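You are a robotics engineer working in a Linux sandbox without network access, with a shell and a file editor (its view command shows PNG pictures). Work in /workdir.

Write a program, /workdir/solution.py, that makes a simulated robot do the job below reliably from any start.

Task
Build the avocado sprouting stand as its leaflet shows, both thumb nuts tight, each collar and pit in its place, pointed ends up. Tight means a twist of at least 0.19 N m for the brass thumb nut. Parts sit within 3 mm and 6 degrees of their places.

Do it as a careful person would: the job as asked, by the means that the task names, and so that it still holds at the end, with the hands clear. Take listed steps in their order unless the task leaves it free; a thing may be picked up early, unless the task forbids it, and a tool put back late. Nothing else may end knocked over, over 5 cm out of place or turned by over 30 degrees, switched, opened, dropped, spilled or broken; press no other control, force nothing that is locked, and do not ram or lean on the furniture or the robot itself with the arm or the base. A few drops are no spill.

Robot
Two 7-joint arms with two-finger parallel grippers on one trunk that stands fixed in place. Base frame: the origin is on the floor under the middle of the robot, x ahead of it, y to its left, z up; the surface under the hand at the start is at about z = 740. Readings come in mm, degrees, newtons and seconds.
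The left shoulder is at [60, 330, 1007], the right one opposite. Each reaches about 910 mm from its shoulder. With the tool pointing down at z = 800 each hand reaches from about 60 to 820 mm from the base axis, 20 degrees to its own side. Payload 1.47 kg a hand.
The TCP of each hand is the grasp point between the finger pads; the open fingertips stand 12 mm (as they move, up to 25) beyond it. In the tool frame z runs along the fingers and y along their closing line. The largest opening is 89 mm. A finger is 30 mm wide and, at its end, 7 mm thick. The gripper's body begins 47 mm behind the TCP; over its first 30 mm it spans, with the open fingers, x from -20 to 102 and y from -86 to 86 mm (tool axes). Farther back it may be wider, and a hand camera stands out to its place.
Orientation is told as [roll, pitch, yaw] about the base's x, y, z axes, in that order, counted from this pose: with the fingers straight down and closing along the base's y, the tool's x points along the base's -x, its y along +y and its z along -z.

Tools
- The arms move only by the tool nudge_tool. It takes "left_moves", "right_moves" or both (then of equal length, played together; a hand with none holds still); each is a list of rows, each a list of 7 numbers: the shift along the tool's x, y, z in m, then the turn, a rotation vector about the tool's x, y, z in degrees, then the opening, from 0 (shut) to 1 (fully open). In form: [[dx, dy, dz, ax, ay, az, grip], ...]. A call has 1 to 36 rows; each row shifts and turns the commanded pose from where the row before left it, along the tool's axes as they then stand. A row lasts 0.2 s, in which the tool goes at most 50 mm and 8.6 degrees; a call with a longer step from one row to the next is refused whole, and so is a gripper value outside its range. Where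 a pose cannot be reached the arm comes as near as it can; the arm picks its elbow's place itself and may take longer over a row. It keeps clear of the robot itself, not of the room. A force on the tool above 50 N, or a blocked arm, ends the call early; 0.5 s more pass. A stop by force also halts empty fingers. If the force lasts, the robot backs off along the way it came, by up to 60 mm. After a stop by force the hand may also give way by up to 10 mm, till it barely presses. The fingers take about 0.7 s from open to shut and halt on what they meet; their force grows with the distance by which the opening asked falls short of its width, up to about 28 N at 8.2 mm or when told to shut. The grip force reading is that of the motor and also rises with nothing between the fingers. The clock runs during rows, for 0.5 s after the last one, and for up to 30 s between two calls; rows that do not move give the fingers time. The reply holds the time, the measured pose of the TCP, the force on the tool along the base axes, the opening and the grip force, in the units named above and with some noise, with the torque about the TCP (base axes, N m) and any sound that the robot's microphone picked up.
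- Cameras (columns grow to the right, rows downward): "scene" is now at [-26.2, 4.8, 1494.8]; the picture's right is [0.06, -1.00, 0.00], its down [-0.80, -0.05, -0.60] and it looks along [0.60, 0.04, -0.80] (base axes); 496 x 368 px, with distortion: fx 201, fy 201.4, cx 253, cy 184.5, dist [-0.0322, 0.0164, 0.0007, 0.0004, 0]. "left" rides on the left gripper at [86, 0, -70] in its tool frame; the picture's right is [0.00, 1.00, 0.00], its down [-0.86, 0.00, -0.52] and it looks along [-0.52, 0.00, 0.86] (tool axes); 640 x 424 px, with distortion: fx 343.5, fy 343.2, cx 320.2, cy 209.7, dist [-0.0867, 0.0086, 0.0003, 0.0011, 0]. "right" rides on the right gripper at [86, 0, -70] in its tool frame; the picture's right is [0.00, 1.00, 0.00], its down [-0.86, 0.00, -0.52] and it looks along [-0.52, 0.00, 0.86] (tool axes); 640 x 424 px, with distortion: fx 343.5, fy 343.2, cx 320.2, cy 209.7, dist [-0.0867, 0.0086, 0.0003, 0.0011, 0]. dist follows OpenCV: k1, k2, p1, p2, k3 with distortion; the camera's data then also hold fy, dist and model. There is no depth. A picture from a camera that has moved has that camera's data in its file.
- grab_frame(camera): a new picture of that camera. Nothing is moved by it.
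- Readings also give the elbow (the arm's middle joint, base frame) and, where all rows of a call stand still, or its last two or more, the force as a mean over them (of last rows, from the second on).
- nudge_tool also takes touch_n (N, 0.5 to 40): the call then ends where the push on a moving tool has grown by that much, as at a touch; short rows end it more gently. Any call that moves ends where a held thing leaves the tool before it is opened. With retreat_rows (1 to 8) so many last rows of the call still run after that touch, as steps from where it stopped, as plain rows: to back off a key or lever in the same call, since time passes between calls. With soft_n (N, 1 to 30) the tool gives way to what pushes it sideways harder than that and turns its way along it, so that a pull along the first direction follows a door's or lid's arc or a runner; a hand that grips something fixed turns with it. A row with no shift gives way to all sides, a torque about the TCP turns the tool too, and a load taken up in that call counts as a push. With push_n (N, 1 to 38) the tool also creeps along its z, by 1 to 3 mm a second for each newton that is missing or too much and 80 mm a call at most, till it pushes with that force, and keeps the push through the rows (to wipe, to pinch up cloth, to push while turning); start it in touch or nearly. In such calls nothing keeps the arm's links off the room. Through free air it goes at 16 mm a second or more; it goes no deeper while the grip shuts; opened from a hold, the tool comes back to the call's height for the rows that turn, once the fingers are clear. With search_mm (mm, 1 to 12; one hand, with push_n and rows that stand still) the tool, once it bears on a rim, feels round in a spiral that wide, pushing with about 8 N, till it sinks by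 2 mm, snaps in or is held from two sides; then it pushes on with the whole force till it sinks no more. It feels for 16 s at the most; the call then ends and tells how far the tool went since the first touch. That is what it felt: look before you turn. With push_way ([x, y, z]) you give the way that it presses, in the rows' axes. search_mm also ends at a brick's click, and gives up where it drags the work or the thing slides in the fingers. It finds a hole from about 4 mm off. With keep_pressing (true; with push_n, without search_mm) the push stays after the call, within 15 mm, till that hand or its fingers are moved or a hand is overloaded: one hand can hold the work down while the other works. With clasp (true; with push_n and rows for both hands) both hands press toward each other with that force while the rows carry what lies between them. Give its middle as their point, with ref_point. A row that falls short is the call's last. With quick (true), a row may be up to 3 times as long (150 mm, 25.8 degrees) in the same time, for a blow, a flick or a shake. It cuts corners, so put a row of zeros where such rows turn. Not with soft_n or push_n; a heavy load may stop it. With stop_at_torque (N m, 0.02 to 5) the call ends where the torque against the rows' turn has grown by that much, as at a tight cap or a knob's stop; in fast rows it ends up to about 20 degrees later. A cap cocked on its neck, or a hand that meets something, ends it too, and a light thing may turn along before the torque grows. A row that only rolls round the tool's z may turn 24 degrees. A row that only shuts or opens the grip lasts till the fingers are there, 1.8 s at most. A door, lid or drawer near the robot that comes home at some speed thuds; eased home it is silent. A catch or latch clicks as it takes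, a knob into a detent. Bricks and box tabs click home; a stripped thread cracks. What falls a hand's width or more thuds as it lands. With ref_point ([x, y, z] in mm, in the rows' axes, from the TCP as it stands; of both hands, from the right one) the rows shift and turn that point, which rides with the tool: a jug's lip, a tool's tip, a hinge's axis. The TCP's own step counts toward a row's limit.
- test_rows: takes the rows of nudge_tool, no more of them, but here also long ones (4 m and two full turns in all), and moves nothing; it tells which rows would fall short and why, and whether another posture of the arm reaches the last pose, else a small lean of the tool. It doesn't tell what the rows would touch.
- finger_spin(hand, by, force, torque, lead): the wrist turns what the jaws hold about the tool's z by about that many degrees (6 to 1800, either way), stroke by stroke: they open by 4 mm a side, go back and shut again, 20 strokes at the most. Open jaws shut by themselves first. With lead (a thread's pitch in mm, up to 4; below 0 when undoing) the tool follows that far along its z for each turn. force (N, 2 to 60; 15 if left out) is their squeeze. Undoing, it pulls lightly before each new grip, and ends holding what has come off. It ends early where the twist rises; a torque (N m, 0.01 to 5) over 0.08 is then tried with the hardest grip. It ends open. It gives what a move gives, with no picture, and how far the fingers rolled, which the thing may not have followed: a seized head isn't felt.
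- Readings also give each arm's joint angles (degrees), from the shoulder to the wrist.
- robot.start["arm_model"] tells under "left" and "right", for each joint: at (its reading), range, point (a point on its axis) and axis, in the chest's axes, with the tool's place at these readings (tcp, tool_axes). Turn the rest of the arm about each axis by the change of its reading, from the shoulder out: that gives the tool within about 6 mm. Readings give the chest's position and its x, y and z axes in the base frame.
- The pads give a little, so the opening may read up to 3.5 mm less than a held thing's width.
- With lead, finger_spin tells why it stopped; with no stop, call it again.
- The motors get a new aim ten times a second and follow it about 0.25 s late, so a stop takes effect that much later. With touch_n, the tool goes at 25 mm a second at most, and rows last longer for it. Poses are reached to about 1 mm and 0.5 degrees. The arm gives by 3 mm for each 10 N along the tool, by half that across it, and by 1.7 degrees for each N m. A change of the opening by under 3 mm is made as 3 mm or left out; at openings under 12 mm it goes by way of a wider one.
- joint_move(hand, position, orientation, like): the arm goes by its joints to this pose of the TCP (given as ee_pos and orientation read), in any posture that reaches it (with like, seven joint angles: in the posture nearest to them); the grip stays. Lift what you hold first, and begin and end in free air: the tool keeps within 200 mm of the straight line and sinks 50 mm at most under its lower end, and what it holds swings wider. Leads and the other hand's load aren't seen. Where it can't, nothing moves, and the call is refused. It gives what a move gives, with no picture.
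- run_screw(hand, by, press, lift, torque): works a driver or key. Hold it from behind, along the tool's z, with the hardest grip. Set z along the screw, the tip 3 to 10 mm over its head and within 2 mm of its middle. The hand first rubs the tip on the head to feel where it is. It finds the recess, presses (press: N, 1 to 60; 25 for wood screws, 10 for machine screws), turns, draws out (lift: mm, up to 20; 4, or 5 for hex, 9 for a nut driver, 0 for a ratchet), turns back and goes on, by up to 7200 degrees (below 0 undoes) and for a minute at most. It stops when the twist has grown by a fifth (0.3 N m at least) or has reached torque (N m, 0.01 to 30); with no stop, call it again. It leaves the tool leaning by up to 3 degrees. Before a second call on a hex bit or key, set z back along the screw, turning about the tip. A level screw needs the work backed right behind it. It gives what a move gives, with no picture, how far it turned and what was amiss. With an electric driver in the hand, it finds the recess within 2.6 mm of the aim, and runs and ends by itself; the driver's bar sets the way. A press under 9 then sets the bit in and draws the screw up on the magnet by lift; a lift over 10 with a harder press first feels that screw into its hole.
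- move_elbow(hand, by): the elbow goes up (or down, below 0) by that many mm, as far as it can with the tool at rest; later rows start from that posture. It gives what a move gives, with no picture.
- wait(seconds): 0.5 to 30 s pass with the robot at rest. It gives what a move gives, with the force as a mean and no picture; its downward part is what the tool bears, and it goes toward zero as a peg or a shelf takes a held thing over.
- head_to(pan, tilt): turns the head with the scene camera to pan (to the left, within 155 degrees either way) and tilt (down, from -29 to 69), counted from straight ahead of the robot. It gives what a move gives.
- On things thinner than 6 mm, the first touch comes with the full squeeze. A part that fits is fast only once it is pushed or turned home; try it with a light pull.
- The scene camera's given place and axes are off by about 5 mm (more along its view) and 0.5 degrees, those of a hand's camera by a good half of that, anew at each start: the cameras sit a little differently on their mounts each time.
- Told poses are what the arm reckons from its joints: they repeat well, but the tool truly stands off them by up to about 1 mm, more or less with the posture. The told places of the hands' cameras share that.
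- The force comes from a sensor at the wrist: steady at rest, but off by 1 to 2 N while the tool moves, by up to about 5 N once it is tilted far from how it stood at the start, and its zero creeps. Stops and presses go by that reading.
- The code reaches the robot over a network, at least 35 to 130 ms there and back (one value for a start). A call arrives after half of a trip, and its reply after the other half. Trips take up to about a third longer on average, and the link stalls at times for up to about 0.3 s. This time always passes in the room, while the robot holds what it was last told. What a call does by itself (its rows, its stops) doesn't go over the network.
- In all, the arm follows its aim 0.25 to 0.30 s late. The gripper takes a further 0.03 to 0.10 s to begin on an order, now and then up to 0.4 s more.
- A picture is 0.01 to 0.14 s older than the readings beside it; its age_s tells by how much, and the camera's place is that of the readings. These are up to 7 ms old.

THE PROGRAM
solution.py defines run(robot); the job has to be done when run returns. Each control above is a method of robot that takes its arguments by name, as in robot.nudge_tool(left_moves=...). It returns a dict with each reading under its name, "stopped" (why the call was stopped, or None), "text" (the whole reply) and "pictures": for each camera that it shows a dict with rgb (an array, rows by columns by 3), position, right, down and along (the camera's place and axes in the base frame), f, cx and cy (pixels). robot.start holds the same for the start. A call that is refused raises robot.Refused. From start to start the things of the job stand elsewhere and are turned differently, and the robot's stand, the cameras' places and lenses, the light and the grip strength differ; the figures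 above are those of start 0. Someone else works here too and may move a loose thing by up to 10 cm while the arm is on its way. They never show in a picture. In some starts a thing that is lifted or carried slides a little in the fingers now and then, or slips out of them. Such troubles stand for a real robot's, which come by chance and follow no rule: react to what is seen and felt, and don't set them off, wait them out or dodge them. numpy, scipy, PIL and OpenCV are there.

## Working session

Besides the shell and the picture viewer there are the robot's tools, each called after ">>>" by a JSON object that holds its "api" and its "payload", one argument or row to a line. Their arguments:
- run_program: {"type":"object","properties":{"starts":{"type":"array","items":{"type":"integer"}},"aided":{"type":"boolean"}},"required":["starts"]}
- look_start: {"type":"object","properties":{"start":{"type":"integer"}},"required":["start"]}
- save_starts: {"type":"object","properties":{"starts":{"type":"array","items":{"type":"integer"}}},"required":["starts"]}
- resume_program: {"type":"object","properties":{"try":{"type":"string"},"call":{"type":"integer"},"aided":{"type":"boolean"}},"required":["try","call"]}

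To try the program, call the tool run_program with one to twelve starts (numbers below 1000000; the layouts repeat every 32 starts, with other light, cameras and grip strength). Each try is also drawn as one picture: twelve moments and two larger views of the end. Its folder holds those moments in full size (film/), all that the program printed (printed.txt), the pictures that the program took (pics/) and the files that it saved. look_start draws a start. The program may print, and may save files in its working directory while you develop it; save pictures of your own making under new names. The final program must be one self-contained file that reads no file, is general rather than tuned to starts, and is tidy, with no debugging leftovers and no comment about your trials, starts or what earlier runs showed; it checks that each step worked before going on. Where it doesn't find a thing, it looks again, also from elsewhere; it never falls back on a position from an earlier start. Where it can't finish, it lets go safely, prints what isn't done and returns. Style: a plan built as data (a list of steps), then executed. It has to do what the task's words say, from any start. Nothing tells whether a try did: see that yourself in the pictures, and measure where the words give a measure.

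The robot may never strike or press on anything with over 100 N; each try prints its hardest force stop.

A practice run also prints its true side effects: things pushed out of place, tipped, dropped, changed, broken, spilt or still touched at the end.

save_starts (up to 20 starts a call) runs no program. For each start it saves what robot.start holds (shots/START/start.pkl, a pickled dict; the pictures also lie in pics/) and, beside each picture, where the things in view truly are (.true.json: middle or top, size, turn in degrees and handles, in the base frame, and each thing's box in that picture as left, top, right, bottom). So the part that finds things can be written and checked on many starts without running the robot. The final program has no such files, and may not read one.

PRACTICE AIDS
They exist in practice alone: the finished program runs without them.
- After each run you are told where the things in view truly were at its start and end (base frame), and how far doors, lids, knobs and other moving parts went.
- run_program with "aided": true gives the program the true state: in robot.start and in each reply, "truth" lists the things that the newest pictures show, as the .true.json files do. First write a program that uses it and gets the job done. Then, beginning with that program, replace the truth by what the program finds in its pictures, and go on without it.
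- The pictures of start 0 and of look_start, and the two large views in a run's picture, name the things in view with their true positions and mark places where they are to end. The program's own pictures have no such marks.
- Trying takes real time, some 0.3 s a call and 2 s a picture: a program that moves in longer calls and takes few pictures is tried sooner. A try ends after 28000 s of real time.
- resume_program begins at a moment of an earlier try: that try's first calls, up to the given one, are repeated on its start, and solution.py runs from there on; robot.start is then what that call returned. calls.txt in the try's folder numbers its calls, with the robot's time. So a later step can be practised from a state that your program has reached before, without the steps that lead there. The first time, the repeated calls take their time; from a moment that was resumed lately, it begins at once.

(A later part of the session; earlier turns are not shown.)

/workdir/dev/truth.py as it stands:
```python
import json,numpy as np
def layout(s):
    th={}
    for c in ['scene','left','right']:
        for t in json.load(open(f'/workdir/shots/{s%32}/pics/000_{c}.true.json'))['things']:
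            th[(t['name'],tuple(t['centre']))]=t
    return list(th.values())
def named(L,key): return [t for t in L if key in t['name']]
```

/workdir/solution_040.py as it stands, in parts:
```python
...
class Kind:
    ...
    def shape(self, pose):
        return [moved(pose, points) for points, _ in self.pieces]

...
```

```bash
cd /workdir && cat dev/t_plan.py; cat dev/env.py; ls dev; wc -l src/*
```

```text
# t_plan.py layouts.. : plan whole job on truth scenes (both leafy directions)
exec(open('/workdir/dev/env.py').read())
NAME={id(v):k for k,v in KIND.items()}
class L0:
    reply={f'{h}_{k}':v for h,sg in(('left',1),('right',-1)) for k,v in (('ee_pos',[412,330*sg,1046]),('orientation',[0,31,180]),('gripper_width',88.8))}
def truth_scene(s,sign=0):
    L=layout(s); S=Scene(); S.table=np.array([[235,-590],[1000,-590],[1000,650],[235,650]],np.float32)
    for t in L:
        n=t['name']; x,y,z=t['centre']; F=flat(x,y,TABLE,t['yaw'])
        if n=='sprouting stand base': S.base=S.add(BASE,F)
        elif n=='stand post': S.add(POST,shifted(F,5*UP))
        elif n=='vase rail': S.add(RAIL,shifted(F,(z-744.5+1)*UP))
        elif n=='glass vase': S.add(VASE,F)
        elif 'collar' in n: S.add(COLLARS[n.split()[0]],F)
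        elif 'nut' in n: S.add(NUT,F)
        elif n=='rail rest': S.add(REST,F)
        elif n.startswith('bare'):
            R=S.add(RACK,F@frame((10,0,0))).pose
            for k,nm in((PITS['bare'],'bare'),(PITS['sprouted'],'sprouted'),(STAKE,'stake')): S.add(k,R@frame(RACK_SEATS[nm]))
        elif n.startswith('leafy'):
            d=compass(t['yaw']-90+180*sign); S.add(PITS['leafy'],frame(np.array([x,y,max(z,757.5)])-41*d,swing(UP,d)))
    P=[p.pose for p in S.loose(POST)]
    if len(P)==2: S.add(HOLDER,flat(*(P[0]+P[1])[:2,3]/2,TABLE,heading(P[1][:3,3]-P[0][:3,3])))
    for y in (0,60,120,180,-60,-120):
        T=flat(798,S.base.pose[1,3]+y,TABLE,-90)
        if S.clearance(moved(T,LEAFLET.cloud)+[0,0,10])>2: S.add(LEAFLET,T); break
    return S
def desc(m): return f"{NAME[id(m.part.kind)][:4]}{'' if m.final else '>T'}:{m.hand.name[0]}{tool_angles(m.pick.tool[:3,:3])[1]:.0f}/{tool_angles(m.place.tool[:3,:3])[1]:.0f}c{m.cost:.0f}"
def do(PL,m):
    if m.part.kind in (RACK,BASE,HOLDER):
        d=(m.goal-m.part.pose)[:2,3].round(); PL.scene.slid[m.part.kind][:2]+=d; PL.scene.carry(m.part,m.goal); return str(d)
    h=m.hand; h.aim=shifted(m.pick.tool,PL.rise(m.part,m.part.pose)*UP); h.part=m.part; h.hold=inverse(m.grip.tool); h.asked=m.part.kind.width; L0.reply[h.name+'_gripper_width']=h.asked
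    try: PL.route(h,shifted(m.place.tool,PL.rise(m.part,m.goal)*UP)); r=''
    except Trouble: r='NOROUTE'
    h.part=None; m.part.pose=m.goal; return r
def plan(S,first=0,last=99,room=True,verbose=False):
    PL=Planner(S,[Hand(L0,'left',1),Hand(L0,'right',-1)]); out=[]; places=list(PARTS.values()); t0=time.time(); slow=0
    for _ in range(4*room):
        m=PL.room_making(places)
        if not m: break
        out.append('ROOM '+desc(m)+do(PL,m))
    for pl in places[first:last]:
        if not S.loose(pl.kind): out.append('no'+NAME[id(pl.kind)]); S.add(pl.kind,S.base.pose@pl.goal).goal=pl.goal; continue
        for _ in range(5):
            t1=time.time(); m=PL.next_move(S.loose(pl.kind),S.base.pose@pl.goal,pl.kind is NUT); slow=max(slow,time.time()-t1)
            if not m: out.append('FAIL '+NAME[id(pl.kind)]); p=S.loose(pl.kind)[0]; p.pose=S.base.pose@pl.goal; p.goal=pl.goal; break
            r=do(PL,m)
            if verbose or r or m.cost>45 or not m.final and m.part.kind is not NUT: out.append(desc(m)+r)
            if m.final: m.part.goal=pl.goal; break
            if tilt(m.goal)>45 and m.part.kind.height<30 or m.goal[2,3]>745 and m.part.kind.stands: m.part.pose=shifted(m.goal,-TURNING_ROOM*UP)
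        else: out.append('LOOP')
    return ' '.join(out)+' [%.0fs max %.0f]'%(time.time()-t0,slow)
def real_scene(s):
    for f in sorted(glob.glob('/workdir/runs/01[4-9]*/s00.pkl')+glob.glob('/workdir/runs/0[2-9]*/[rs]00.pkl')+glob.glob('/workdir/scenes/*/s00.pkl')):
        if int(f.split('start')[-1].split('/')[0])%32==s:
            d=pickle.load(open(f,'rb')); S=Scene(); S.table=d['table']
            for n,v in d['things']:
                t=S.add(KIND[n],v['pose'])
                if n=='BASE': S.base=t
            return S
if __name__=='__main__':
  for s in map(int,sys.argv[1:]):
        S=real_scene(s); print(s,'R' if S else 'T',plan(S or truth_scene(s,0)),flush=True)
import sys,glob,pickle,os,time,json
sys.path.insert(0,'/workdir/dev')
for _f in sorted(glob.glob('/workdir/src/*.py')): exec(compile(open(_f).read(),_f,'exec'))
from truth import layout,named
np.set_printoptions(precision=2,suppress=True,linewidth=200)
def load(f,mount=None):
    data,_,r=pickle.load(open(f,'rb'))
    h=min(('left','right'),key=lambda h:np.linalg.norm(np.array(r[h+'_ee_pos'])-data['position']))
    tool=frame(r[h+'_ee_pos'],Rotation.from_euler('xyz',r[h+'_orientation'],degrees=True).as_matrix()@TOOL_DOWN)
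    p=Picture(data,np.zeros(9) if mount is None else mount,tool,r[h+'_gripper_width']); p.hand=h; p.name=f; return p
def draw(p,pose,edges,matches=None,scale=2,im=None):
    if im is None: im=cv2.resize(p.rgb[:,:,::-1].copy(),None,fx=scale,fy=scale,interpolation=cv2.INTER_CUBIC)
    f=lambda u:(int((u[0]+.5)*scale),int((u[1]+.5)*scale))
    for e in edges:
        for u in p.pixels(moved(pose,e.points)): cv2.circle(im,f(np.clip(u,-5000,5000)),1,(0,255,0),-1)
    if matches is not None:
        for u in matches.targets: cv2.circle(im,f(u),1,(0,0,255),-1)
    return im
def tile(ims,cols,out='/workdir/pics/m.png'):
    H=max(i.shape[0] for i in ims);W=max(i.shape[1] for i in ims)
    ims=[np.pad(i,((0,H-i.shape[0]),(0,W-i.shape[1]),(0,0))) for i in ims]
    while len(ims)%cols: ims.append(np.zeros_like(ims[0]))
    cv2.imwrite(out,np.vstack([np.hstack(ims[i:i+cols]) for i in range(0,len(ims),cols)]))
def dd(s): return f'/workdir/runs/007_start33' if s==33 else f'/workdir/runs/008_start{s}'
SURV=(33,34,35,39,41,42,48,50,55)
def survey(s,cal=False,names=('near','far','midfar','midnear')):
    C=pickle.load(open('/workdir/dev/cal.pkl','rb')); out=[]
    for h in ('left','right'):
        m=np.r_[C[(s,h)][0],0,0,0] if cal else np.zeros(9)
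        out+=[load(f'{dd(s)}/{h}_{n}.pkl',m) for n in names if os.path.exists(f'{dd(s)}/{h}_{n}.pkl')]
    return out
KIND={k:v for k,v in list(globals().items()) if isinstance(v,Kind)}; KIND.update(COLLARS); KIND.update(PITS)
def lp(run,n):
    d=pickle.load(open(glob.glob(f'/workdir/runs/{run}*/p{n:03d}.pkl')[0],'rb')); T=d['told']
    p=Picture(dict(rgb=d['rgb'],right=T[:3,0],down=T[:3,1],along=T[:3,2],position=T[:3,3],f=d['focal'][0],fy=d['focal'][1],cx=d['centre'][0],cy=d['centre'][1],dist=d['distortion']),d['mount'],d['told_tool'],d['opening'])
    p.truth=d.get('truth'); p.truth=p.truth['things'] if isinstance(p.truth,dict) else p.truth; p.call=d.get('call'); p.held=d['held']; p.things=d['things']; p.n=n; p.hand=d['hand']; return p
def six(T): return np.r_[T[:3,3],rotation_vector(T[:3,:3])]

def scene_of(p):
    S=Scene()
    for n,T,g in p.things:
        t=S.add(KIND[n],T); t.goal=g; t.name=n
        if n=='BASE': S.base=t
    return S
def pics(run): return sorted(int(f[-7:-4]) for f in glob.glob(glob.glob(f'/workdir/runs/{run}*')[0]+'/p[0-9]*.pkl'))
basic.py
build.sh
cal.pkl
cam.py
collect.py
crop.py
ed.py
env.py
held.py
holds.py
lg.sh
mk_scenes.py
mont.py
moves.py
r313.py
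resume.py
show.py
side.py
sum.py
t_base.py
t_cal.py
t_cal2.py
t_cal3.py
t_cal4.py
t_cast.py
t_colour.py
t_egg.py
t_examine.py
t_find.py
t_fing.py
t_fing2.py
t_fit.py
t_flip.py
t_fuzz.py
t_geo.py
t_h2.py
t_held.py
t_hold.py
t_hole.py
t_lay.py
t_leaf.py
t_map.py
t_meas.py
t_miss.py
t_now.py
t_nut.py
t_pin.py
t_pine.py
t_plan.py
t_rail.py
t_side.py
t_sit.py
t_stake.py
t_stem.py
t_step.py
t_stock.py
t_survey.py
t_table.py
t_tilt.py
t_tip.py
t_tip2.py
t_tmp.py
t_tone.py
t_v.py
t_why.py
tail.py
tilts.sh
truth.py
vases.py
x_drop.py
x_end.py
x_insert.py
x_leafy.py
x_pits.py
    12 src/00_head.py
    39 src/05_sizes.py
   124 src/10_geometry.py
   254 src/20_picture.py
    49 src/25_colour.py
   207 src/30_models.py
    47 src/35_calibration.py
   280 src/40_finding.py
   181 src/50_hand.py
   248 src/60_scene.py
   413 src/70_planning.py
   225 src/75_looking.py
   412 src/80_building.py
    52 src/90_plan.py
  2543 total
```

>>> {"api": "run_program", "payload": {
  "starts": [332,333,334,335,336,337,338,339]
}}

```text
start 332: the program ran to its end; ended at 1318 s after 538 calls; force stops 0; side effects: none; picture: runs/041_start332/film.png
truly, at the start (base frame, mm): sprouting stand base middle [682.0, 60.0, 751.0], turned -79.0 degrees; stand post middle [501.0, 264.0, 791.0], turned -103.0 degrees; stand post middle [489.0, 209.0, 791.0], turned -103.0 degrees; vase rail middle [437.0, 7.0, 759.0], turned 155.0 degrees; glass vase middle [408.0, 190.0, 790.0], turned -101.0 degrees; white pit collar middle [657.0, -336.0, 749.0], turned -6.0 degrees; bare avocado pit middle [736.0, -300.0, 809.0], turned -88.0 degrees; glass vase middle [638.0, 378.0, 790.0], turned -149.0 degrees; teal pit collar middle [437.0, -267.0, 749.0], turned 41.0 degrees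; sprouted avocado pit middle [738.0, -360.0, 807.0], turned -88.0 degrees; glass vase middle [734.0, 259.0, 790.0], turned -25.0 degrees; yellow pit collar middle [408.0, 64.0, 749.0], turned -58.0 degrees; leafy avocado pit middle [609.0, -202.0, 755.0], turned 1.0 degrees; bamboo stake middle [739.0, -396.0, 852.0], turned -88.0 degrees; brass thumb nut middle [381.0, 270.0, 748.0], turned 30.0 degrees; brass thumb nut middle [462.0, 332.0, 748.0], turned 92.0 degrees
truly, at the end (base frame, mm): sprouting stand base middle [679.0, 60.0, 751.0], turned -79.0 degrees; stand post middle [653.0, 188.0, 793.0], turned -171.0 degrees; stand post middle [704.0, -67.0, 793.0], turned -81.0 degrees; vase rail middle [679.0, 61.0, 824.0], turned -78.0 degrees; glass vase middle [664.0, 138.0, 806.0], turned -134.0 degrees; white pit collar middle [663.0, 138.0, 857.0], turned 33.0 degrees; bare avocado pit middle [663.0, 138.0, 874.0], turned -31.0 degrees; glass vase middle [680.0, 60.0, 806.0], turned 178.0 degrees; teal pit collar middle [680.0, 60.0, 857.0], turned 67.0 degrees; sprouted avocado pit middle [679.0, 60.0, 871.0], turned -27.0 degrees; glass vase middle [694.0, -16.0, 806.0], turned -73.0 degrees; yellow pit collar middle [695.0, -16.0, 857.0], turned -46.0 degrees; leafy avocado pit middle [694.0, -14.0, 893.0], turned 67.0 degrees; bamboo stake middle [707.0, 26.0, 846.0], turned -130.0 degrees; brass thumb nut middle [704.0, -67.0, 837.0], turned -35.0 degrees; brass thumb nut middle [653.0, 188.0, 837.0], turned 56.0 degrees
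truly, parts that move: brown carton left bottom flap turns from 90 (shut) to 0 (open) degrees: 0 at the start, 0 to 0 on the way, 0 at the end
Trouble with the bare pit: the part does not sit right.
Trouble with the sprouted pit: the part does not sit right.
Trouble with the leafy pit: the part does not sit right.
Trouble with the stake: the stand is not where it was.
The stand is built.

start 333: the program ran to its end; ended at 1438 s after 543 calls; force stops 0; side effects: none; picture: runs/041_start333/film.png
truly, at the start (base frame, mm): sprouting stand base middle [659.0, 6.0, 751.0], turned -83.0 degrees; stand post middle [495.0, 239.0, 791.0], turned -82.0 degrees; stand post middle [503.0, 183.0, 791.0], turned -82.0 degrees; vase rail middle [392.0, 118.0, 744.0], turned -91.0 degrees; glass vase middle [746.0, 318.0, 790.0], turned 169.0 degrees; white pit collar middle [621.0, -242.0, 749.0], turned -108.0 degrees; bare avocado pit middle [733.0, -265.0, 809.0], turned -91.0 degrees; glass vase middle [681.0, 210.0, 790.0], turned 2.0 degrees; teal pit collar middle [813.0, -309.0, 749.0], turned 9.0 degrees; sprouted avocado pit middle [732.0, -325.0, 807.0], turned -91.0 degrees; glass vase middle [673.0, 387.0, 790.0], turned -159.0 degrees; yellow pit collar middle [525.0, -229.0, 749.0], turned -158.0 degrees; leafy avocado pit middle [740.0, -57.0, 755.0], turned 173.0 degrees; brass thumb nut middle [654.0, 264.0, 748.0], turned -100.0 degrees; brass thumb nut middle [555.0, 271.0, 748.0], turned 86.0 degrees; post holder middle [499.0, 211.0, 750.0], turned -82.0 degrees
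truly, at the end (base frame, mm): sprouting stand base middle [618.0, 5.0, 751.0], turned -83.0 degrees; stand post middle [635.0, -124.0, 793.0], turned -85.0 degrees; stand post middle [602.0, 134.0, 793.0], turned 5.0 degrees; vase rail middle [618.0, 5.0, 824.0], turned -83.0 degrees; glass vase middle [628.0, -72.0, 806.0], turned 116.0 degrees; white pit collar middle [608.0, 83.0, 857.0], turned -70.0 degrees; bare avocado pit middle [608.0, 83.0, 874.0], turned -84.0 degrees; glass vase middle [619.0, 5.0, 806.0], turned -21.0 degrees; teal pit collar middle [618.0, 5.0, 857.0], turned 121.0 degrees; sprouted avocado pit middle [618.0, 5.0, 871.0], turned 6.0 degrees; glass vase middle [609.0, 82.0, 806.0], turned 148.0 degrees; yellow pit collar middle [628.0, -71.0, 857.0], turned -120.0 degrees; leafy avocado pit middle [629.0, -70.0, 893.0], turned 73.0 degrees; bamboo stake middle [644.0, -31.0, 846.0], turned -26.0 degrees; brass thumb nut middle [635.0, -124.0, 837.0], turned 55.0 degrees; brass thumb nut middle [602.0, 134.0, 837.0], turned 47.0 degrees
truly, parts that move: brown carton left bottom flap turns from 90 (shut) to 0 (open) degrees: 0 at the start, 0 to 0 on the way, 0 at the end
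Trouble with the rail: the fingers did not close on the part.
Trouble with the leafy pit: the part does not sit right.
Trouble with the stake: the part is not where it was seen.
The stand is built.

start 334: the program ran to its end; ended at 1258 s after 427 calls; force stops 0; side effects: none; picture: runs/041_start334/film.png
truly, at the start (base frame, mm): sprouting stand base middle [634.0, -69.0, 751.0], turned -86.0 degrees; stand post middle [534.0, 189.0, 791.0], turned -77.0 degrees; stand post middle [547.0, 135.0, 791.0], turned -77.0 degrees; vase rail middle [440.0, -116.0, 755.0], turned -87.0 degrees; glass vase middle [733.0, -185.0, 790.0], turned 174.0 degrees; white pit collar middle [661.0, -420.0, 749.0], turned -103.0 degrees; bare avocado pit middle [745.0, -338.0, 809.0], turned -86.0 degrees; glass vase middle [375.0, 147.0, 790.0], turned -105.0 degrees; teal pit collar middle [424.0, -361.0, 749.0], turned 156.0 degrees; sprouted avocado pit middle [749.0, -398.0, 807.0], turned -86.0 degrees; glass vase middle [657.0, 328.0, 790.0], turned 60.0 degrees; yellow pit collar middle [569.0, -349.0, 749.0], turned 105.0 degrees; leafy avocado pit middle [696.0, -290.0, 757.0], turned -7.0 degrees; bamboo stake middle [751.0, -433.0, 852.0], turned -86.0 degrees; brass thumb nut middle [764.0, -89.0, 748.0], turned 52.0 degrees; brass thumb nut middle [687.0, 128.0, 748.0], turned -7.0 degrees
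truly, at the end (base frame, mm): sprouting stand base middle [632.0, -72.0, 751.0], turned -88.0 degrees; stand post middle [637.0, -202.0, 793.0], turned -91.0 degrees; stand post middle [627.0, 59.0, 793.0], turned 0.0 degrees; vase rail middle [632.0, -71.0, 824.0], turned -88.0 degrees; glass vase middle [632.0, -71.0, 806.0], turned -168.0 degrees; white pit collar middle [629.0, 7.0, 857.0], turned -98.0 degrees; bare avocado pit middle [629.0, 7.0, 874.0], turned -85.0 degrees; glass vase middle [628.0, 7.0, 806.0], turned -133.0 degrees; teal pit collar middle [632.0, -71.0, 857.0], turned -157.0 degrees; sprouted avocado pit middle [632.0, -71.0, 871.0], turned -9.0 degrees; glass vase middle [635.0, -150.0, 806.0], turned 1.0 degrees; yellow pit collar middle [635.0, -149.0, 857.0], turned 152.0 degrees; leafy avocado pit middle [634.0, -147.0, 893.0], turned 95.0 degrees; bamboo stake middle [654.0, -109.0, 846.0], turned -146.0 degrees; brass thumb nut middle [637.0, -202.0, 837.0], turned 51.0 degrees; brass thumb nut middle [627.0, 59.0, 837.0], turned -48.0 degrees
Trouble with making room around the base: the part has shifted.
Trouble with the white collar: the part slipped out of the fingers.
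Trouble with the bare pit: the part has shifted.
Trouble with the sprouted pit: the part has shifted.
Trouble with the stake: the part has shifted.
The stand is built.

start 335: the program ran to its end; ended at 1186 s after 467 calls; force stops 0; side effects: none; picture: runs/041_start335/film.png
truly, at the start (base frame, mm): sprouting stand base middle [672.0, -27.0, 751.0], turned -96.0 degrees; stand post middle [577.0, 284.0, 791.0], turned -94.0 degrees; stand post middle [573.0, 228.0, 791.0], turned -94.0 degrees; vase rail middle [473.0, -25.0, 754.0], turned 68.0 degrees; glass vase middle [760.0, 299.0, 790.0], turned -161.0 degrees; white pit collar middle [631.0, -355.0, 749.0], turned 129.0 degrees; bare avocado pit middle [741.0, -285.0, 809.0], turned -90.0 degrees; glass vase middle [449.0, 222.0, 790.0], turned -104.0 degrees; teal pit collar middle [644.0, -258.0, 749.0], turned -84.0 degrees; sprouted avocado pit middle [741.0, -345.0, 807.0], turned -90.0 degrees; glass vase middle [692.0, 218.0, 790.0], turned -46.0 degrees; yellow pit collar middle [547.0, -236.0, 749.0], turned -81.0 degrees; leafy avocado pit middle [796.0, -282.0, 758.0], turned 175.0 degrees; bamboo stake middle [741.0, -380.0, 852.0], turned -90.0 degrees; brass thumb nut middle [497.0, 308.0, 748.0], turned -31.0 degrees; brass thumb nut middle [616.0, 342.0, 748.0], turned 100.0 degrees
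truly, at the end (base frame, mm): sprouting stand base middle [672.0, -26.0, 751.0], turned -96.0 degrees; stand post middle [659.0, -156.0, 793.0], turned -98.0 degrees; stand post middle [684.0, 103.0, 793.0], turned -8.0 degrees; vase rail middle [672.0, -26.0, 824.0], turned -95.0 degrees; glass vase middle [664.0, -103.0, 806.0], turned 149.0 degrees; white pit collar middle [680.0, 52.0, 857.0], turned 147.0 degrees; bare avocado pit middle [680.0, 52.0, 874.0], turned -97.0 degrees; glass vase middle [680.0, 51.0, 806.0], turned -155.0 degrees; teal pit collar middle [672.0, -26.0, 857.0], turned -44.0 degrees; sprouted avocado pit middle [672.0, -26.0, 871.0], turned -5.0 degrees; glass vase middle [672.0, -27.0, 806.0], turned -83.0 degrees; yellow pit collar middle [665.0, -104.0, 857.0], turned -54.0 degrees; leafy avocado pit middle [665.0, -103.0, 893.0], turned 81.0 degrees; bamboo stake middle [689.0, -67.0, 846.0], turned -36.0 degrees; brass thumb nut middle [684.0, 103.0, 837.0], turned -69.0 degrees; brass thumb nut middle [659.0, -156.0, 837.0], turned -10.0 degrees
truly, parts that move: brown carton left bottom flap turns from 90 (shut) to 0 (open) degrees: 0 at the start, 0 to 0 on the way, 0 at the end; brown carton left top flap turns from 90 (shut) to 0 (open) degrees: 0 at the start, 0 to 0 on the way, 0 at the end
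Trouble with the white collar: the part is not where it was seen.
Trouble with the bare pit: the part does not sit right.
The stand is built.

start 336: the program ran to its end; ended at 1166 s after 478 calls; force stops 0; side effects: none; picture: runs/041_start336/film.png
truly, at the start (base frame, mm): sprouting stand base middle [646.0, -110.0, 751.0], turned -90.0 degrees; stand post middle [412.0, 40.0, 791.0], turned -77.0 degrees; stand post middle [425.0, -15.0, 791.0], turned -77.0 degrees; vase rail middle [558.0, -135.0, 759.0], turned 89.0 degrees; glass vase middle [737.0, -26.0, 790.0], turned 47.0 degrees; white pit collar middle [522.0, -411.0, 749.0], turned 15.0 degrees; bare avocado pit middle [717.0, -385.0, 809.0], turned -86.0 degrees; glass vase middle [625.0, 86.0, 790.0], turned 86.0 degrees; teal pit collar middle [615.0, -367.0, 749.0], turned 16.0 degrees; sprouted avocado pit middle [721.0, -445.0, 807.0], turned -86.0 degrees; glass vase middle [706.0, 110.0, 790.0], turned -169.0 degrees; yellow pit collar middle [345.0, -210.0, 749.0], turned -169.0 degrees; leafy avocado pit middle [817.0, -417.0, 755.0], turned -154.0 degrees; bamboo stake middle [723.0, -481.0, 852.0], turned -86.0 degrees; brass thumb nut middle [338.0, 173.0, 748.0], turned 102.0 degrees; brass thumb nut middle [638.0, 175.0, 748.0], turned -150.0 degrees
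truly, at the end (base frame, mm): sprouting stand base middle [665.0, -110.0, 751.0], turned -90.0 degrees; stand post middle [666.0, -240.0, 793.0], turned -93.0 degrees; stand post middle [665.0, 20.0, 793.0], turned -92.0 degrees; vase rail middle [666.0, -110.0, 824.0], turned -90.0 degrees; glass vase middle [665.0, -110.0, 806.0], turned 64.0 degrees; white pit collar middle [666.0, -32.0, 857.0], turned 79.0 degrees; bare avocado pit middle [666.0, -32.0, 874.0], turned -101.0 degrees; glass vase middle [665.0, -32.0, 806.0], turned 72.0 degrees; teal pit collar middle [666.0, -110.0, 857.0], turned 47.0 degrees; sprouted avocado pit middle [666.0, -110.0, 871.0], turned -113.0 degrees; glass vase middle [666.0, -187.0, 806.0], turned -154.0 degrees; yellow pit collar middle [667.0, -187.0, 857.0], turned -154.0 degrees; leafy avocado pit middle [668.0, -184.0, 893.0], turned 80.0 degrees; bamboo stake middle [686.0, -148.0, 846.0], turned -138.0 degrees; brass thumb nut middle [665.0, 20.0, 837.0], turned 86.0 degrees; brass thumb nut middle [666.0, -240.0, 837.0], turned 73.0 degrees
Trouble with the sprouted pit: the part does not sit right.
Trouble with the leafy pit: the part does not sit right.
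The stand is built.

start 337: the program ran to its end; ended at 1387 s after 569 calls; force stops 0; side effects: none; picture: runs/041_start337/film.png
truly, at the start (base frame, mm): sprouting stand base middle [625.0, -55.0, 751.0], turned -90.0 degrees; stand post middle [513.0, 199.0, 791.0], turned -108.0 degrees; stand post middle [496.0, 146.0, 791.0], turned -108.0 degrees; vase rail middle [409.0, -132.0, 748.0], turned 60.0 degrees; glass vase middle [421.0, 176.0, 790.0], turned 148.0 degrees; white pit collar middle [621.0, -414.0, 749.0], turned -91.0 degrees; bare avocado pit middle [739.0, -352.0, 809.0], turned -93.0 degrees; glass vase middle [729.0, 304.0, 790.0], turned -22.0 degrees; teal pit collar middle [628.0, -288.0, 749.0], turned 62.0 degrees; sprouted avocado pit middle [735.0, -412.0, 807.0], turned -93.0 degrees; glass vase middle [716.0, 60.0, 790.0], turned -10.0 degrees; yellow pit collar middle [466.0, -361.0, 749.0], turned -126.0 degrees; leafy avocado pit middle [720.0, -79.0, 755.0], turned -174.0 degrees; bamboo stake middle [733.0, -447.0, 852.0], turned -93.0 degrees; brass thumb nut middle [603.0, 285.0, 748.0], turned 65.0 degrees; brass thumb nut middle [683.0, 137.0, 748.0], turned 174.0 degrees
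truly, at the end (base frame, mm): sprouting stand base middle [622.0, -57.0, 751.0], turned -90.0 degrees; stand post middle [622.0, 73.0, 793.0], turned 177.0 degrees; stand post middle [621.0, -187.0, 793.0], turned -93.0 degrees; vase rail middle [622.0, -56.0, 824.0], turned -90.0 degrees; glass vase middle [622.0, 22.0, 806.0], turned 118.0 degrees; white pit collar middle [622.0, 22.0, 857.0], turned -2.0 degrees; bare avocado pit middle [622.0, 22.0, 874.0], turned -93.0 degrees; glass vase middle [622.0, -56.0, 806.0], turned -68.0 degrees; teal pit collar middle [621.0, -55.0, 857.0], turned 180.0 degrees; sprouted avocado pit middle [621.0, -55.0, 871.0], turned -6.0 degrees; glass vase middle [622.0, -134.0, 806.0], turned -55.0 degrees; yellow pit collar middle [621.0, -134.0, 857.0], turned -81.0 degrees; leafy avocado pit middle [621.0, -131.0, 893.0], turned 111.0 degrees; bamboo stake middle [643.0, -96.0, 846.0], turned -169.0 degrees; brass thumb nut middle [622.0, 73.0, 837.0], turned 34.0 degrees; brass thumb nut middle [621.0, -187.0, 837.0], turned 22.0 degrees
Trouble with the post at the IN LEAF end: the part does not sit right.
Trouble with the teal collar: the hand met something on the way down.
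Trouble with the bare pit: the part does not sit right.
Trouble with the sprouted pit: the part does not sit right.
The stand is built.

start 338: the program ran to its end; ended at 1233 s after 465 calls; force stops 0; side effects: none; picture: runs/041_start338/film.png
truly, at the start (base frame, mm): sprouting stand base middle [653.0, -33.0, 751.0], turned 86.0 degrees; stand post middle [574.0, 257.0, 791.0], turned -86.0 degrees; stand post middle [578.0, 202.0, 791.0], turned -86.0 degrees; vase rail middle [513.0, -292.0, 762.0], turned 97.0 degrees; glass vase middle [679.0, 214.0, 790.0], turned -45.0 degrees; white pit collar middle [527.0, -387.0, 749.0], turned 175.0 degrees; bare avocado pit middle [728.0, -337.0, 809.0], turned -88.0 degrees; glass vase middle [751.0, -26.0, 790.0], turned 111.0 degrees; teal pit collar middle [496.0, -293.0, 749.0], turned 127.0 degrees; sprouted avocado pit middle [731.0, -397.0, 807.0], turned -88.0 degrees; glass vase middle [384.0, 48.0, 790.0], turned -72.0 degrees; yellow pit collar middle [814.0, -396.0, 749.0], turned 39.0 degrees; leafy avocado pit middle [640.0, -326.0, 755.0], turned -174.0 degrees; bamboo stake middle [732.0, -432.0, 852.0], turned -88.0 degrees; brass thumb nut middle [451.0, 100.0, 748.0], turned -31.0 degrees; brass thumb nut middle [453.0, -18.0, 748.0], turned 119.0 degrees
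truly, at the end (base frame, mm): sprouting stand base middle [651.0, -32.0, 751.0], turned 86.0 degrees; stand post middle [661.0, 97.0, 793.0], turned -96.0 degrees; stand post middle [643.0, -162.0, 793.0], turned 174.0 degrees; vase rail middle [652.0, -33.0, 825.0], turned 86.0 degrees; glass vase middle [652.0, -33.0, 806.0], turned -65.0 degrees; white pit collar middle [646.0, -110.0, 857.0], turned -144.0 degrees; bare avocado pit middle [646.0, -110.0, 874.0], turned -121.0 degrees; glass vase middle [657.0, 46.0, 806.0], turned 137.0 degrees; teal pit collar middle [652.0, -32.0, 857.0], turned 167.0 degrees; sprouted avocado pit middle [652.0, -32.0, 871.0], turned -2.0 degrees; glass vase middle [646.0, -110.0, 806.0], turned -61.0 degrees; yellow pit collar middle [657.0, 46.0, 857.0], turned 125.0 degrees; leafy avocado pit middle [658.0, 48.0, 893.0], turned 61.0 degrees; bamboo stake middle [634.0, 8.0, 846.0], turned -18.0 degrees; brass thumb nut middle [661.0, 97.0, 837.0], turned -33.0 degrees; brass thumb nut middle [644.0, -162.0, 837.0], turned 116.0 degrees
Trouble with the thumb nut at the IN LEAF end: the part is not where it was seen.
Trouble with the white collar: no hand can get at the part.
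The stand is built.

start 339: the program ran to its end; ended at 1240 s after 484 calls; force stops 0; side effects: none; picture: runs/041_start339/film.png
truly, at the start (base frame, mm): sprouting stand base middle [637.0, -4.0, 751.0], turned -89.0 degrees; stand post middle [568.0, 285.0, 791.0], turned -83.0 degrees; stand post middle [575.0, 229.0, 791.0], turned -83.0 degrees; vase rail middle [452.0, -181.0, 744.0], turned -76.0 degrees; glass vase middle [438.0, 227.0, 790.0], turned -79.0 degrees; white pit collar middle [740.0, -69.0, 749.0], turned -152.0 degrees; bare avocado pit middle [732.0, -299.0, 809.0], turned -89.0 degrees; glass vase middle [380.0, 18.0, 790.0], turned 123.0 degrees; teal pit collar middle [827.0, -387.0, 749.0], turned 151.0 degrees; sprouted avocado pit middle [733.0, -359.0, 807.0], turned -89.0 degrees; glass vase middle [655.0, 196.0, 790.0], turned -148.0 degrees; yellow pit collar middle [637.0, -257.0, 749.0], turned -122.0 degrees; leafy avocado pit middle [838.0, -272.0, 755.0], turned -36.0 degrees; bamboo stake middle [734.0, -395.0, 852.0], turned -89.0 degrees; brass thumb nut middle [642.0, 397.0, 748.0], turned 104.0 degrees; brass thumb nut middle [548.0, 438.0, 748.0], turned 97.0 degrees
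truly, at the end (base frame, mm): sprouting stand base middle [637.0, -4.0, 751.0], turned -89.0 degrees; stand post middle [639.0, -134.0, 793.0], turned -92.0 degrees; stand post middle [635.0, 126.0, 793.0], turned -92.0 degrees; vase rail middle [637.0, -4.0, 824.0], turned -89.0 degrees; glass vase middle [635.0, 74.0, 806.0], turned -123.0 degrees; white pit collar middle [635.0, 74.0, 857.0], turned -155.0 degrees; bare avocado pit middle [635.0, 74.0, 874.0], turned -119.0 degrees; glass vase middle [637.0, -5.0, 806.0], turned 125.0 degrees; teal pit collar middle [637.0, -4.0, 857.0], turned -102.0 degrees; sprouted avocado pit middle [637.0, -4.0, 871.0], turned 2.0 degrees; glass vase middle [638.0, -82.0, 806.0], turned 170.0 degrees; yellow pit collar middle [638.0, -81.0, 857.0], turned -92.0 degrees; leafy avocado pit middle [639.0, -80.0, 893.0], turned 74.0 degrees; bamboo stake middle [658.0, -42.0, 846.0], turned -27.0 degrees; brass thumb nut middle [639.0, -134.0, 837.0], turned 14.0 degrees; brass thumb nut middle [635.0, 126.0, 837.0], turned 55.0 degrees
truly, parts that move: brown carton left bottom flap turns from 90 (shut) to 0 (open) degrees: 0 at the start, 0 to 0 on the way, 0 at the end; brown carton left wall turns from 90 (shut) to 0 (open) degrees: 2 at the start, 2 to 2 on the way, 2 at the end
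Trouble with the rail: the fingers did not close on the part.
Trouble with the rail: the part slipped out of the fingers.
The stand is built.
```

```bash
cd /workdir
python - <<'P'
import cv2,numpy as np,glob
ims=[]
for s in range(331,340):
    d=glob.glob(f'/workdir/runs/04[01]_start{s}')[0]
    f=sorted(glob.glob(d+'/film/11_*.png'))[0]
    im=cv2.imread(f); h,w=im.shape[:2]
    c=im[int(h*.2):int(h*.62),int(w*.32):int(w*.74)]
    c=cv2.resize(c,(520,390),interpolation=cv2.INTER_CUBIC); cv2.putText(c,str(s),(5,20),0,.7,(0,0,255),2); ims.append(c)
cv2.imwrite('/workdir/pics/m.png',np.vstack([np.hstack(ims[i:i+3]) for i in (0,3,6)]))
print(h,w)
P
python - <<'P'
import numpy as np
# end truth from the replies: base(x,y,yaw); white, teal, yellow; bare, sprouted, leafy(x,y,yaw); stake
R={331:((644,27,-91),[(645,105),(645,28),(644,-51)],[(645,105),(645,28),(644,-49,104)],(665,-12)),
332:((679,60,-79),[(663,138),(680,60),(695,-16)],[(663,138),(679,60),(694,-14,67)],(707,26)),
333:((618,5,-83),[(608,83),(618,5),(628,-71)],[(608,83),(618,5),(629,-70,73)],(644,-31)),
334:((632,-72,-88),[(629,7),(632,-71),(635,-149)],[(629,7),(632,-71),(634,-147,95)],(654,-109)),
335:((672,-26,-96),[(680,52),(672,-26),(665,-104)],[(680,52),(672,-26),(665,-103,81)],(689,-67)),
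336:((665,-110,-90),[(666,-32),(666,-110),(667,-187)],[(666,-32),(666,-110),(668,-184,80)],(686,-148)),
337:((622,-57,-90),[(622,22),(621,-55),(621,-134)],[(622,22),(621,-55),(621,-131,111)],(643,-96)),
338:((651,-32,86),[(646,-110),(652,-32),(657,46)],[(646,-110),(652,-32),(658,48,61)],(634,8)),
339:((637,-4,-89),[(635,74),(637,-4),(638,-81)],[(635,74),(637,-4),(639,-80,74)],(658,-42))}
for s,(b,C,P,st) in R.items():
    a=np.radians(b[2]); X=np.array([np.cos(a),np.sin(a)]); Y=np.array([-X[1],X[0]]); o=np.array(b[:2])
    N=[o+k*X for k in(-78,0,78)]; y=np.radians(P[2][2]); own=1.8*np.array([np.cos(y),np.sin(y)])
    Q=[np.array(p[:2],float) for p in P]; Q[2]-=own
    print(s,'collars',[round(float(np.linalg.norm(c-n)),1) for c,n in zip(np.array(C),N)],'pits vs base',[round(float(np.linalg.norm(q-n)),1) for q,n in zip(Q,N)],'vs collar',[round(float(np.linalg.norm(q-c)),1) for q,c in zip(Q,np.array(C))],'stake',round(float(np.linalg.norm(st-(o+39*X+21*Y))),1))
P
```

```text
400 640
331 collars [0.4, 1.4, 1.4] pits vs base [0.4, 1.4, 1.8] vs collar [0.0, 0.0, 0.5] stake 0.8
332 collars [1.8, 1.0, 1.3] pits vs base [1.8, 0.0, 1.1] vs collar [0.0, 1.0, 1.7] stake 0.3
333 collars [0.8, 0.0, 1.5] pits vs base [0.8, 0.0, 1.2] vs collar [0.0, 0.0, 0.9] stake 0.4
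334 collars [1.1, 1.0, 1.0] pits vs base [1.1, 1.0, 1.3] vs collar [0.0, 0.0, 0.9] stake 1.3
335 collars [0.5, 0.0, 1.2] pits vs base [0.5, 0.0, 1.5] vs collar [0.0, 0.0, 0.8] stake 0.2
336 collars [1.0, 1.0, 2.2] pits vs base [1.0, 1.0, 3.5] vs collar [0.0, 0.0, 1.4] stake 1.0
337 collars [1.0, 2.2, 1.4] pits vs base [1.0, 2.2, 2.3] vs collar [0.0, 0.0, 1.5] stake 0.0
338 collars [0.5, 1.0, 0.6] pits vs base [0.5, 1.0, 0.9] vs collar [0.0, 0.0, 0.4] stake 1.3
339 collars [0.6, 0.0, 1.1] pits vs base [0.6, 0.0, 0.3] vs collar [0.0, 0.0, 0.9] stake 0.9
```

View /workdir/pics/m.png

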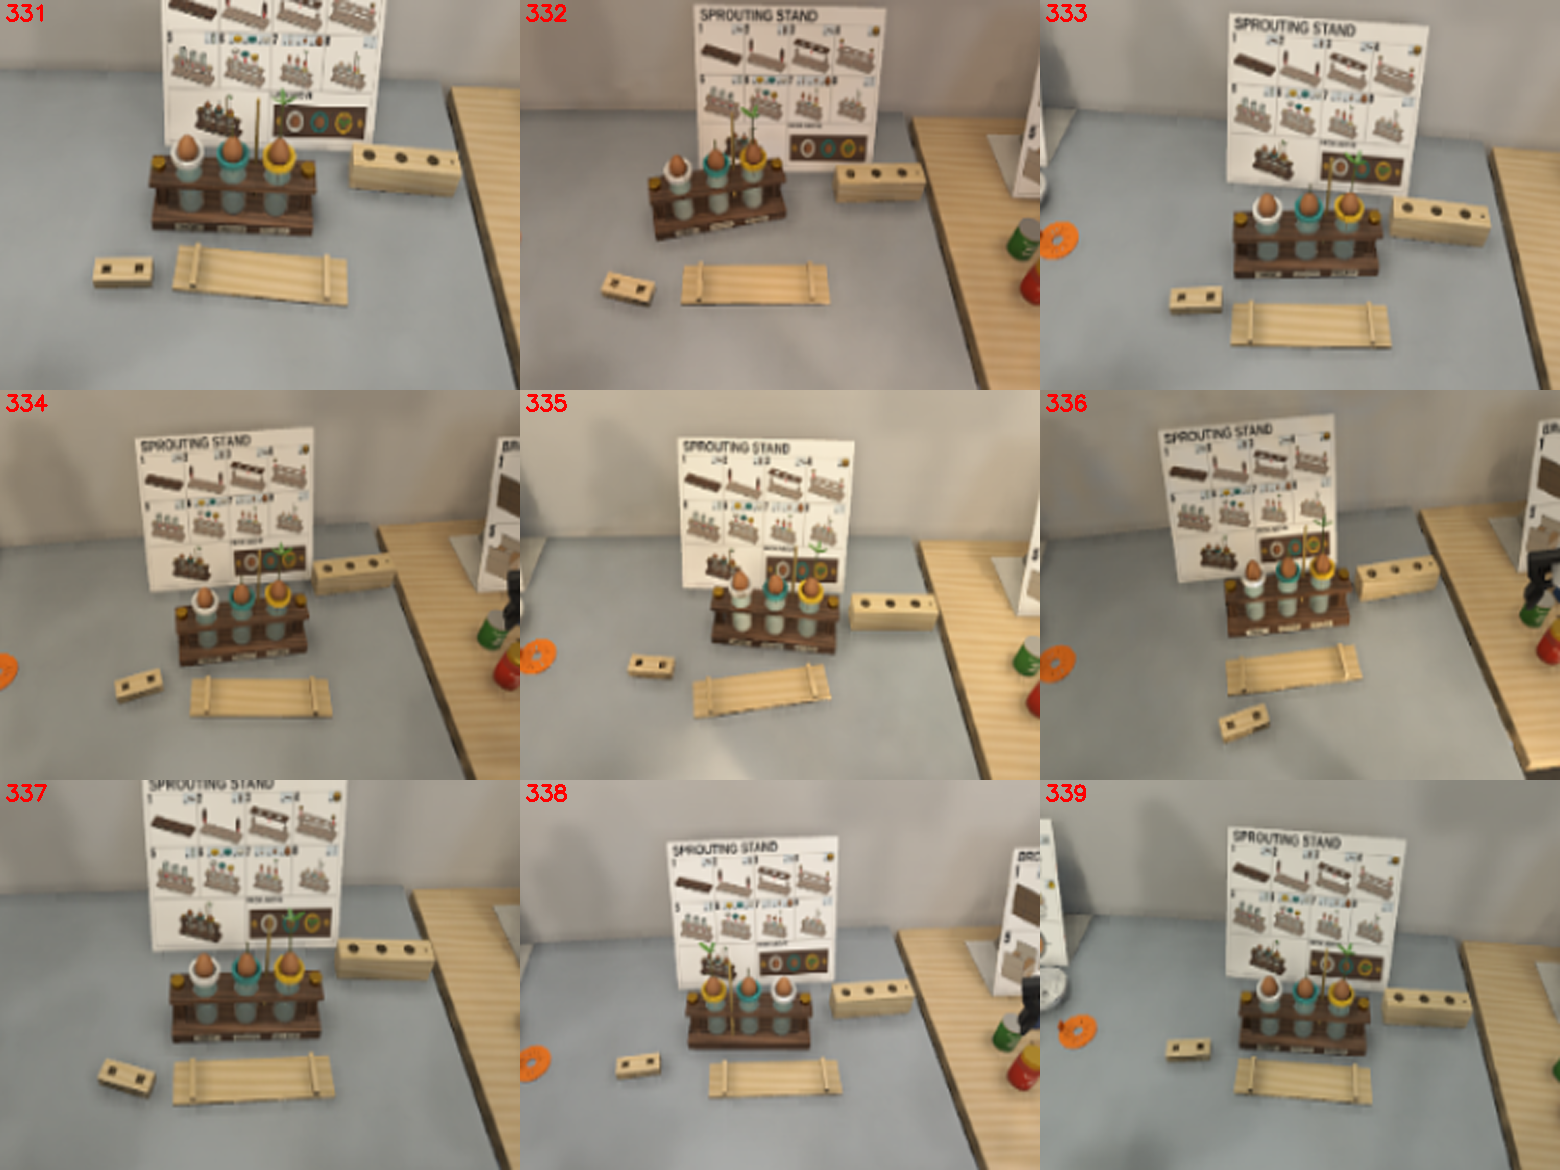

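```bash
cd /workdir && cat dev/truth.py; cat dev/t_now.py; cat dev/mk_scenes.py | head -30; ls scenes | head -40
```

```text
import json,numpy as np
def layout(s):
    th={}
    for c in ['scene','left','right']:
        for t in json.load(open(f'/workdir/shots/{s%32}/pics/000_{c}.true.json'))['things']:
            th[(t['name'],tuple(t['centre']))]=t
    return list(th.values())
def named(L,key): return [t for t in L if key in t['name']]
# t_now.py RUN pic step [n]: plan from the things noted with a picture
import sys; sys.argv,A=sys.argv[:1],sys.argv[1:]
__name__='x'; exec(open('/workdir/dev/t_plan.py').read())
def state(run,n):
    d=pickle.load(open(sorted(glob.glob(f'/workdir/runs/{run}*/s[0-9]*.pkl'))[-1],'rb')); S=Scene(list(PARTS.values())); S.table=d['table']; S.clutter=d['clutter']
    for name,T,g in lp(run,n if n>0 else pics(run)[n]).things:
        t=S.add(KIND[name],T)
        if g is not None: t.goal=[p.goal for p in PARTS.values() if p.kind is t.kind and np.allclose(p.goal,g)][0]
        if name=='BASE': S.base=t
    return S
if len(A)>2:
    S=state(A[0],int(A[1])); print(plan(S,int(A[2]),int(A[2])+(int(A[3]) if len(A)>3 else 1),room=False,verbose=True))
exec(open('/workdir/dev/env.py').read())
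NAME={id(v):k for k,v in KIND.items()}
for s in SURV:
    P=survey(s,True,('near','far','midfar','midnear','spin0','spin1','spin2','spin3')); S=Scene(); b=S.chart(P).find_base()[0]; S.base=S.add(BASE,flat(*b[:2,3],TABLE,heading(b[:,0]))); S.take_stock(P)
    os.makedirs(f'/workdir/runs/019x_start{s}',exist_ok=True)
    pickle.dump(dict(table=S.table,things=[(NAME[id(t.kind)],dict(pose=t.pose)) for t in S.things]),open(f'/workdir/runs/019x_start{s}/s00.pkl','wb'))
    l=S.loose(PITS['leafy']); print(s,s%32,[NAME[id(k)] for k in STOCK if S.missing(k)],[(moved(t.pose,(0,0,17)).round(),round(heading(t.pose[:3,2]))) for t in l])
019x_start33
019x_start34
019x_start35
019x_start39
019x_start41
019x_start42
019x_start48
019x_start50
019x_start55
```

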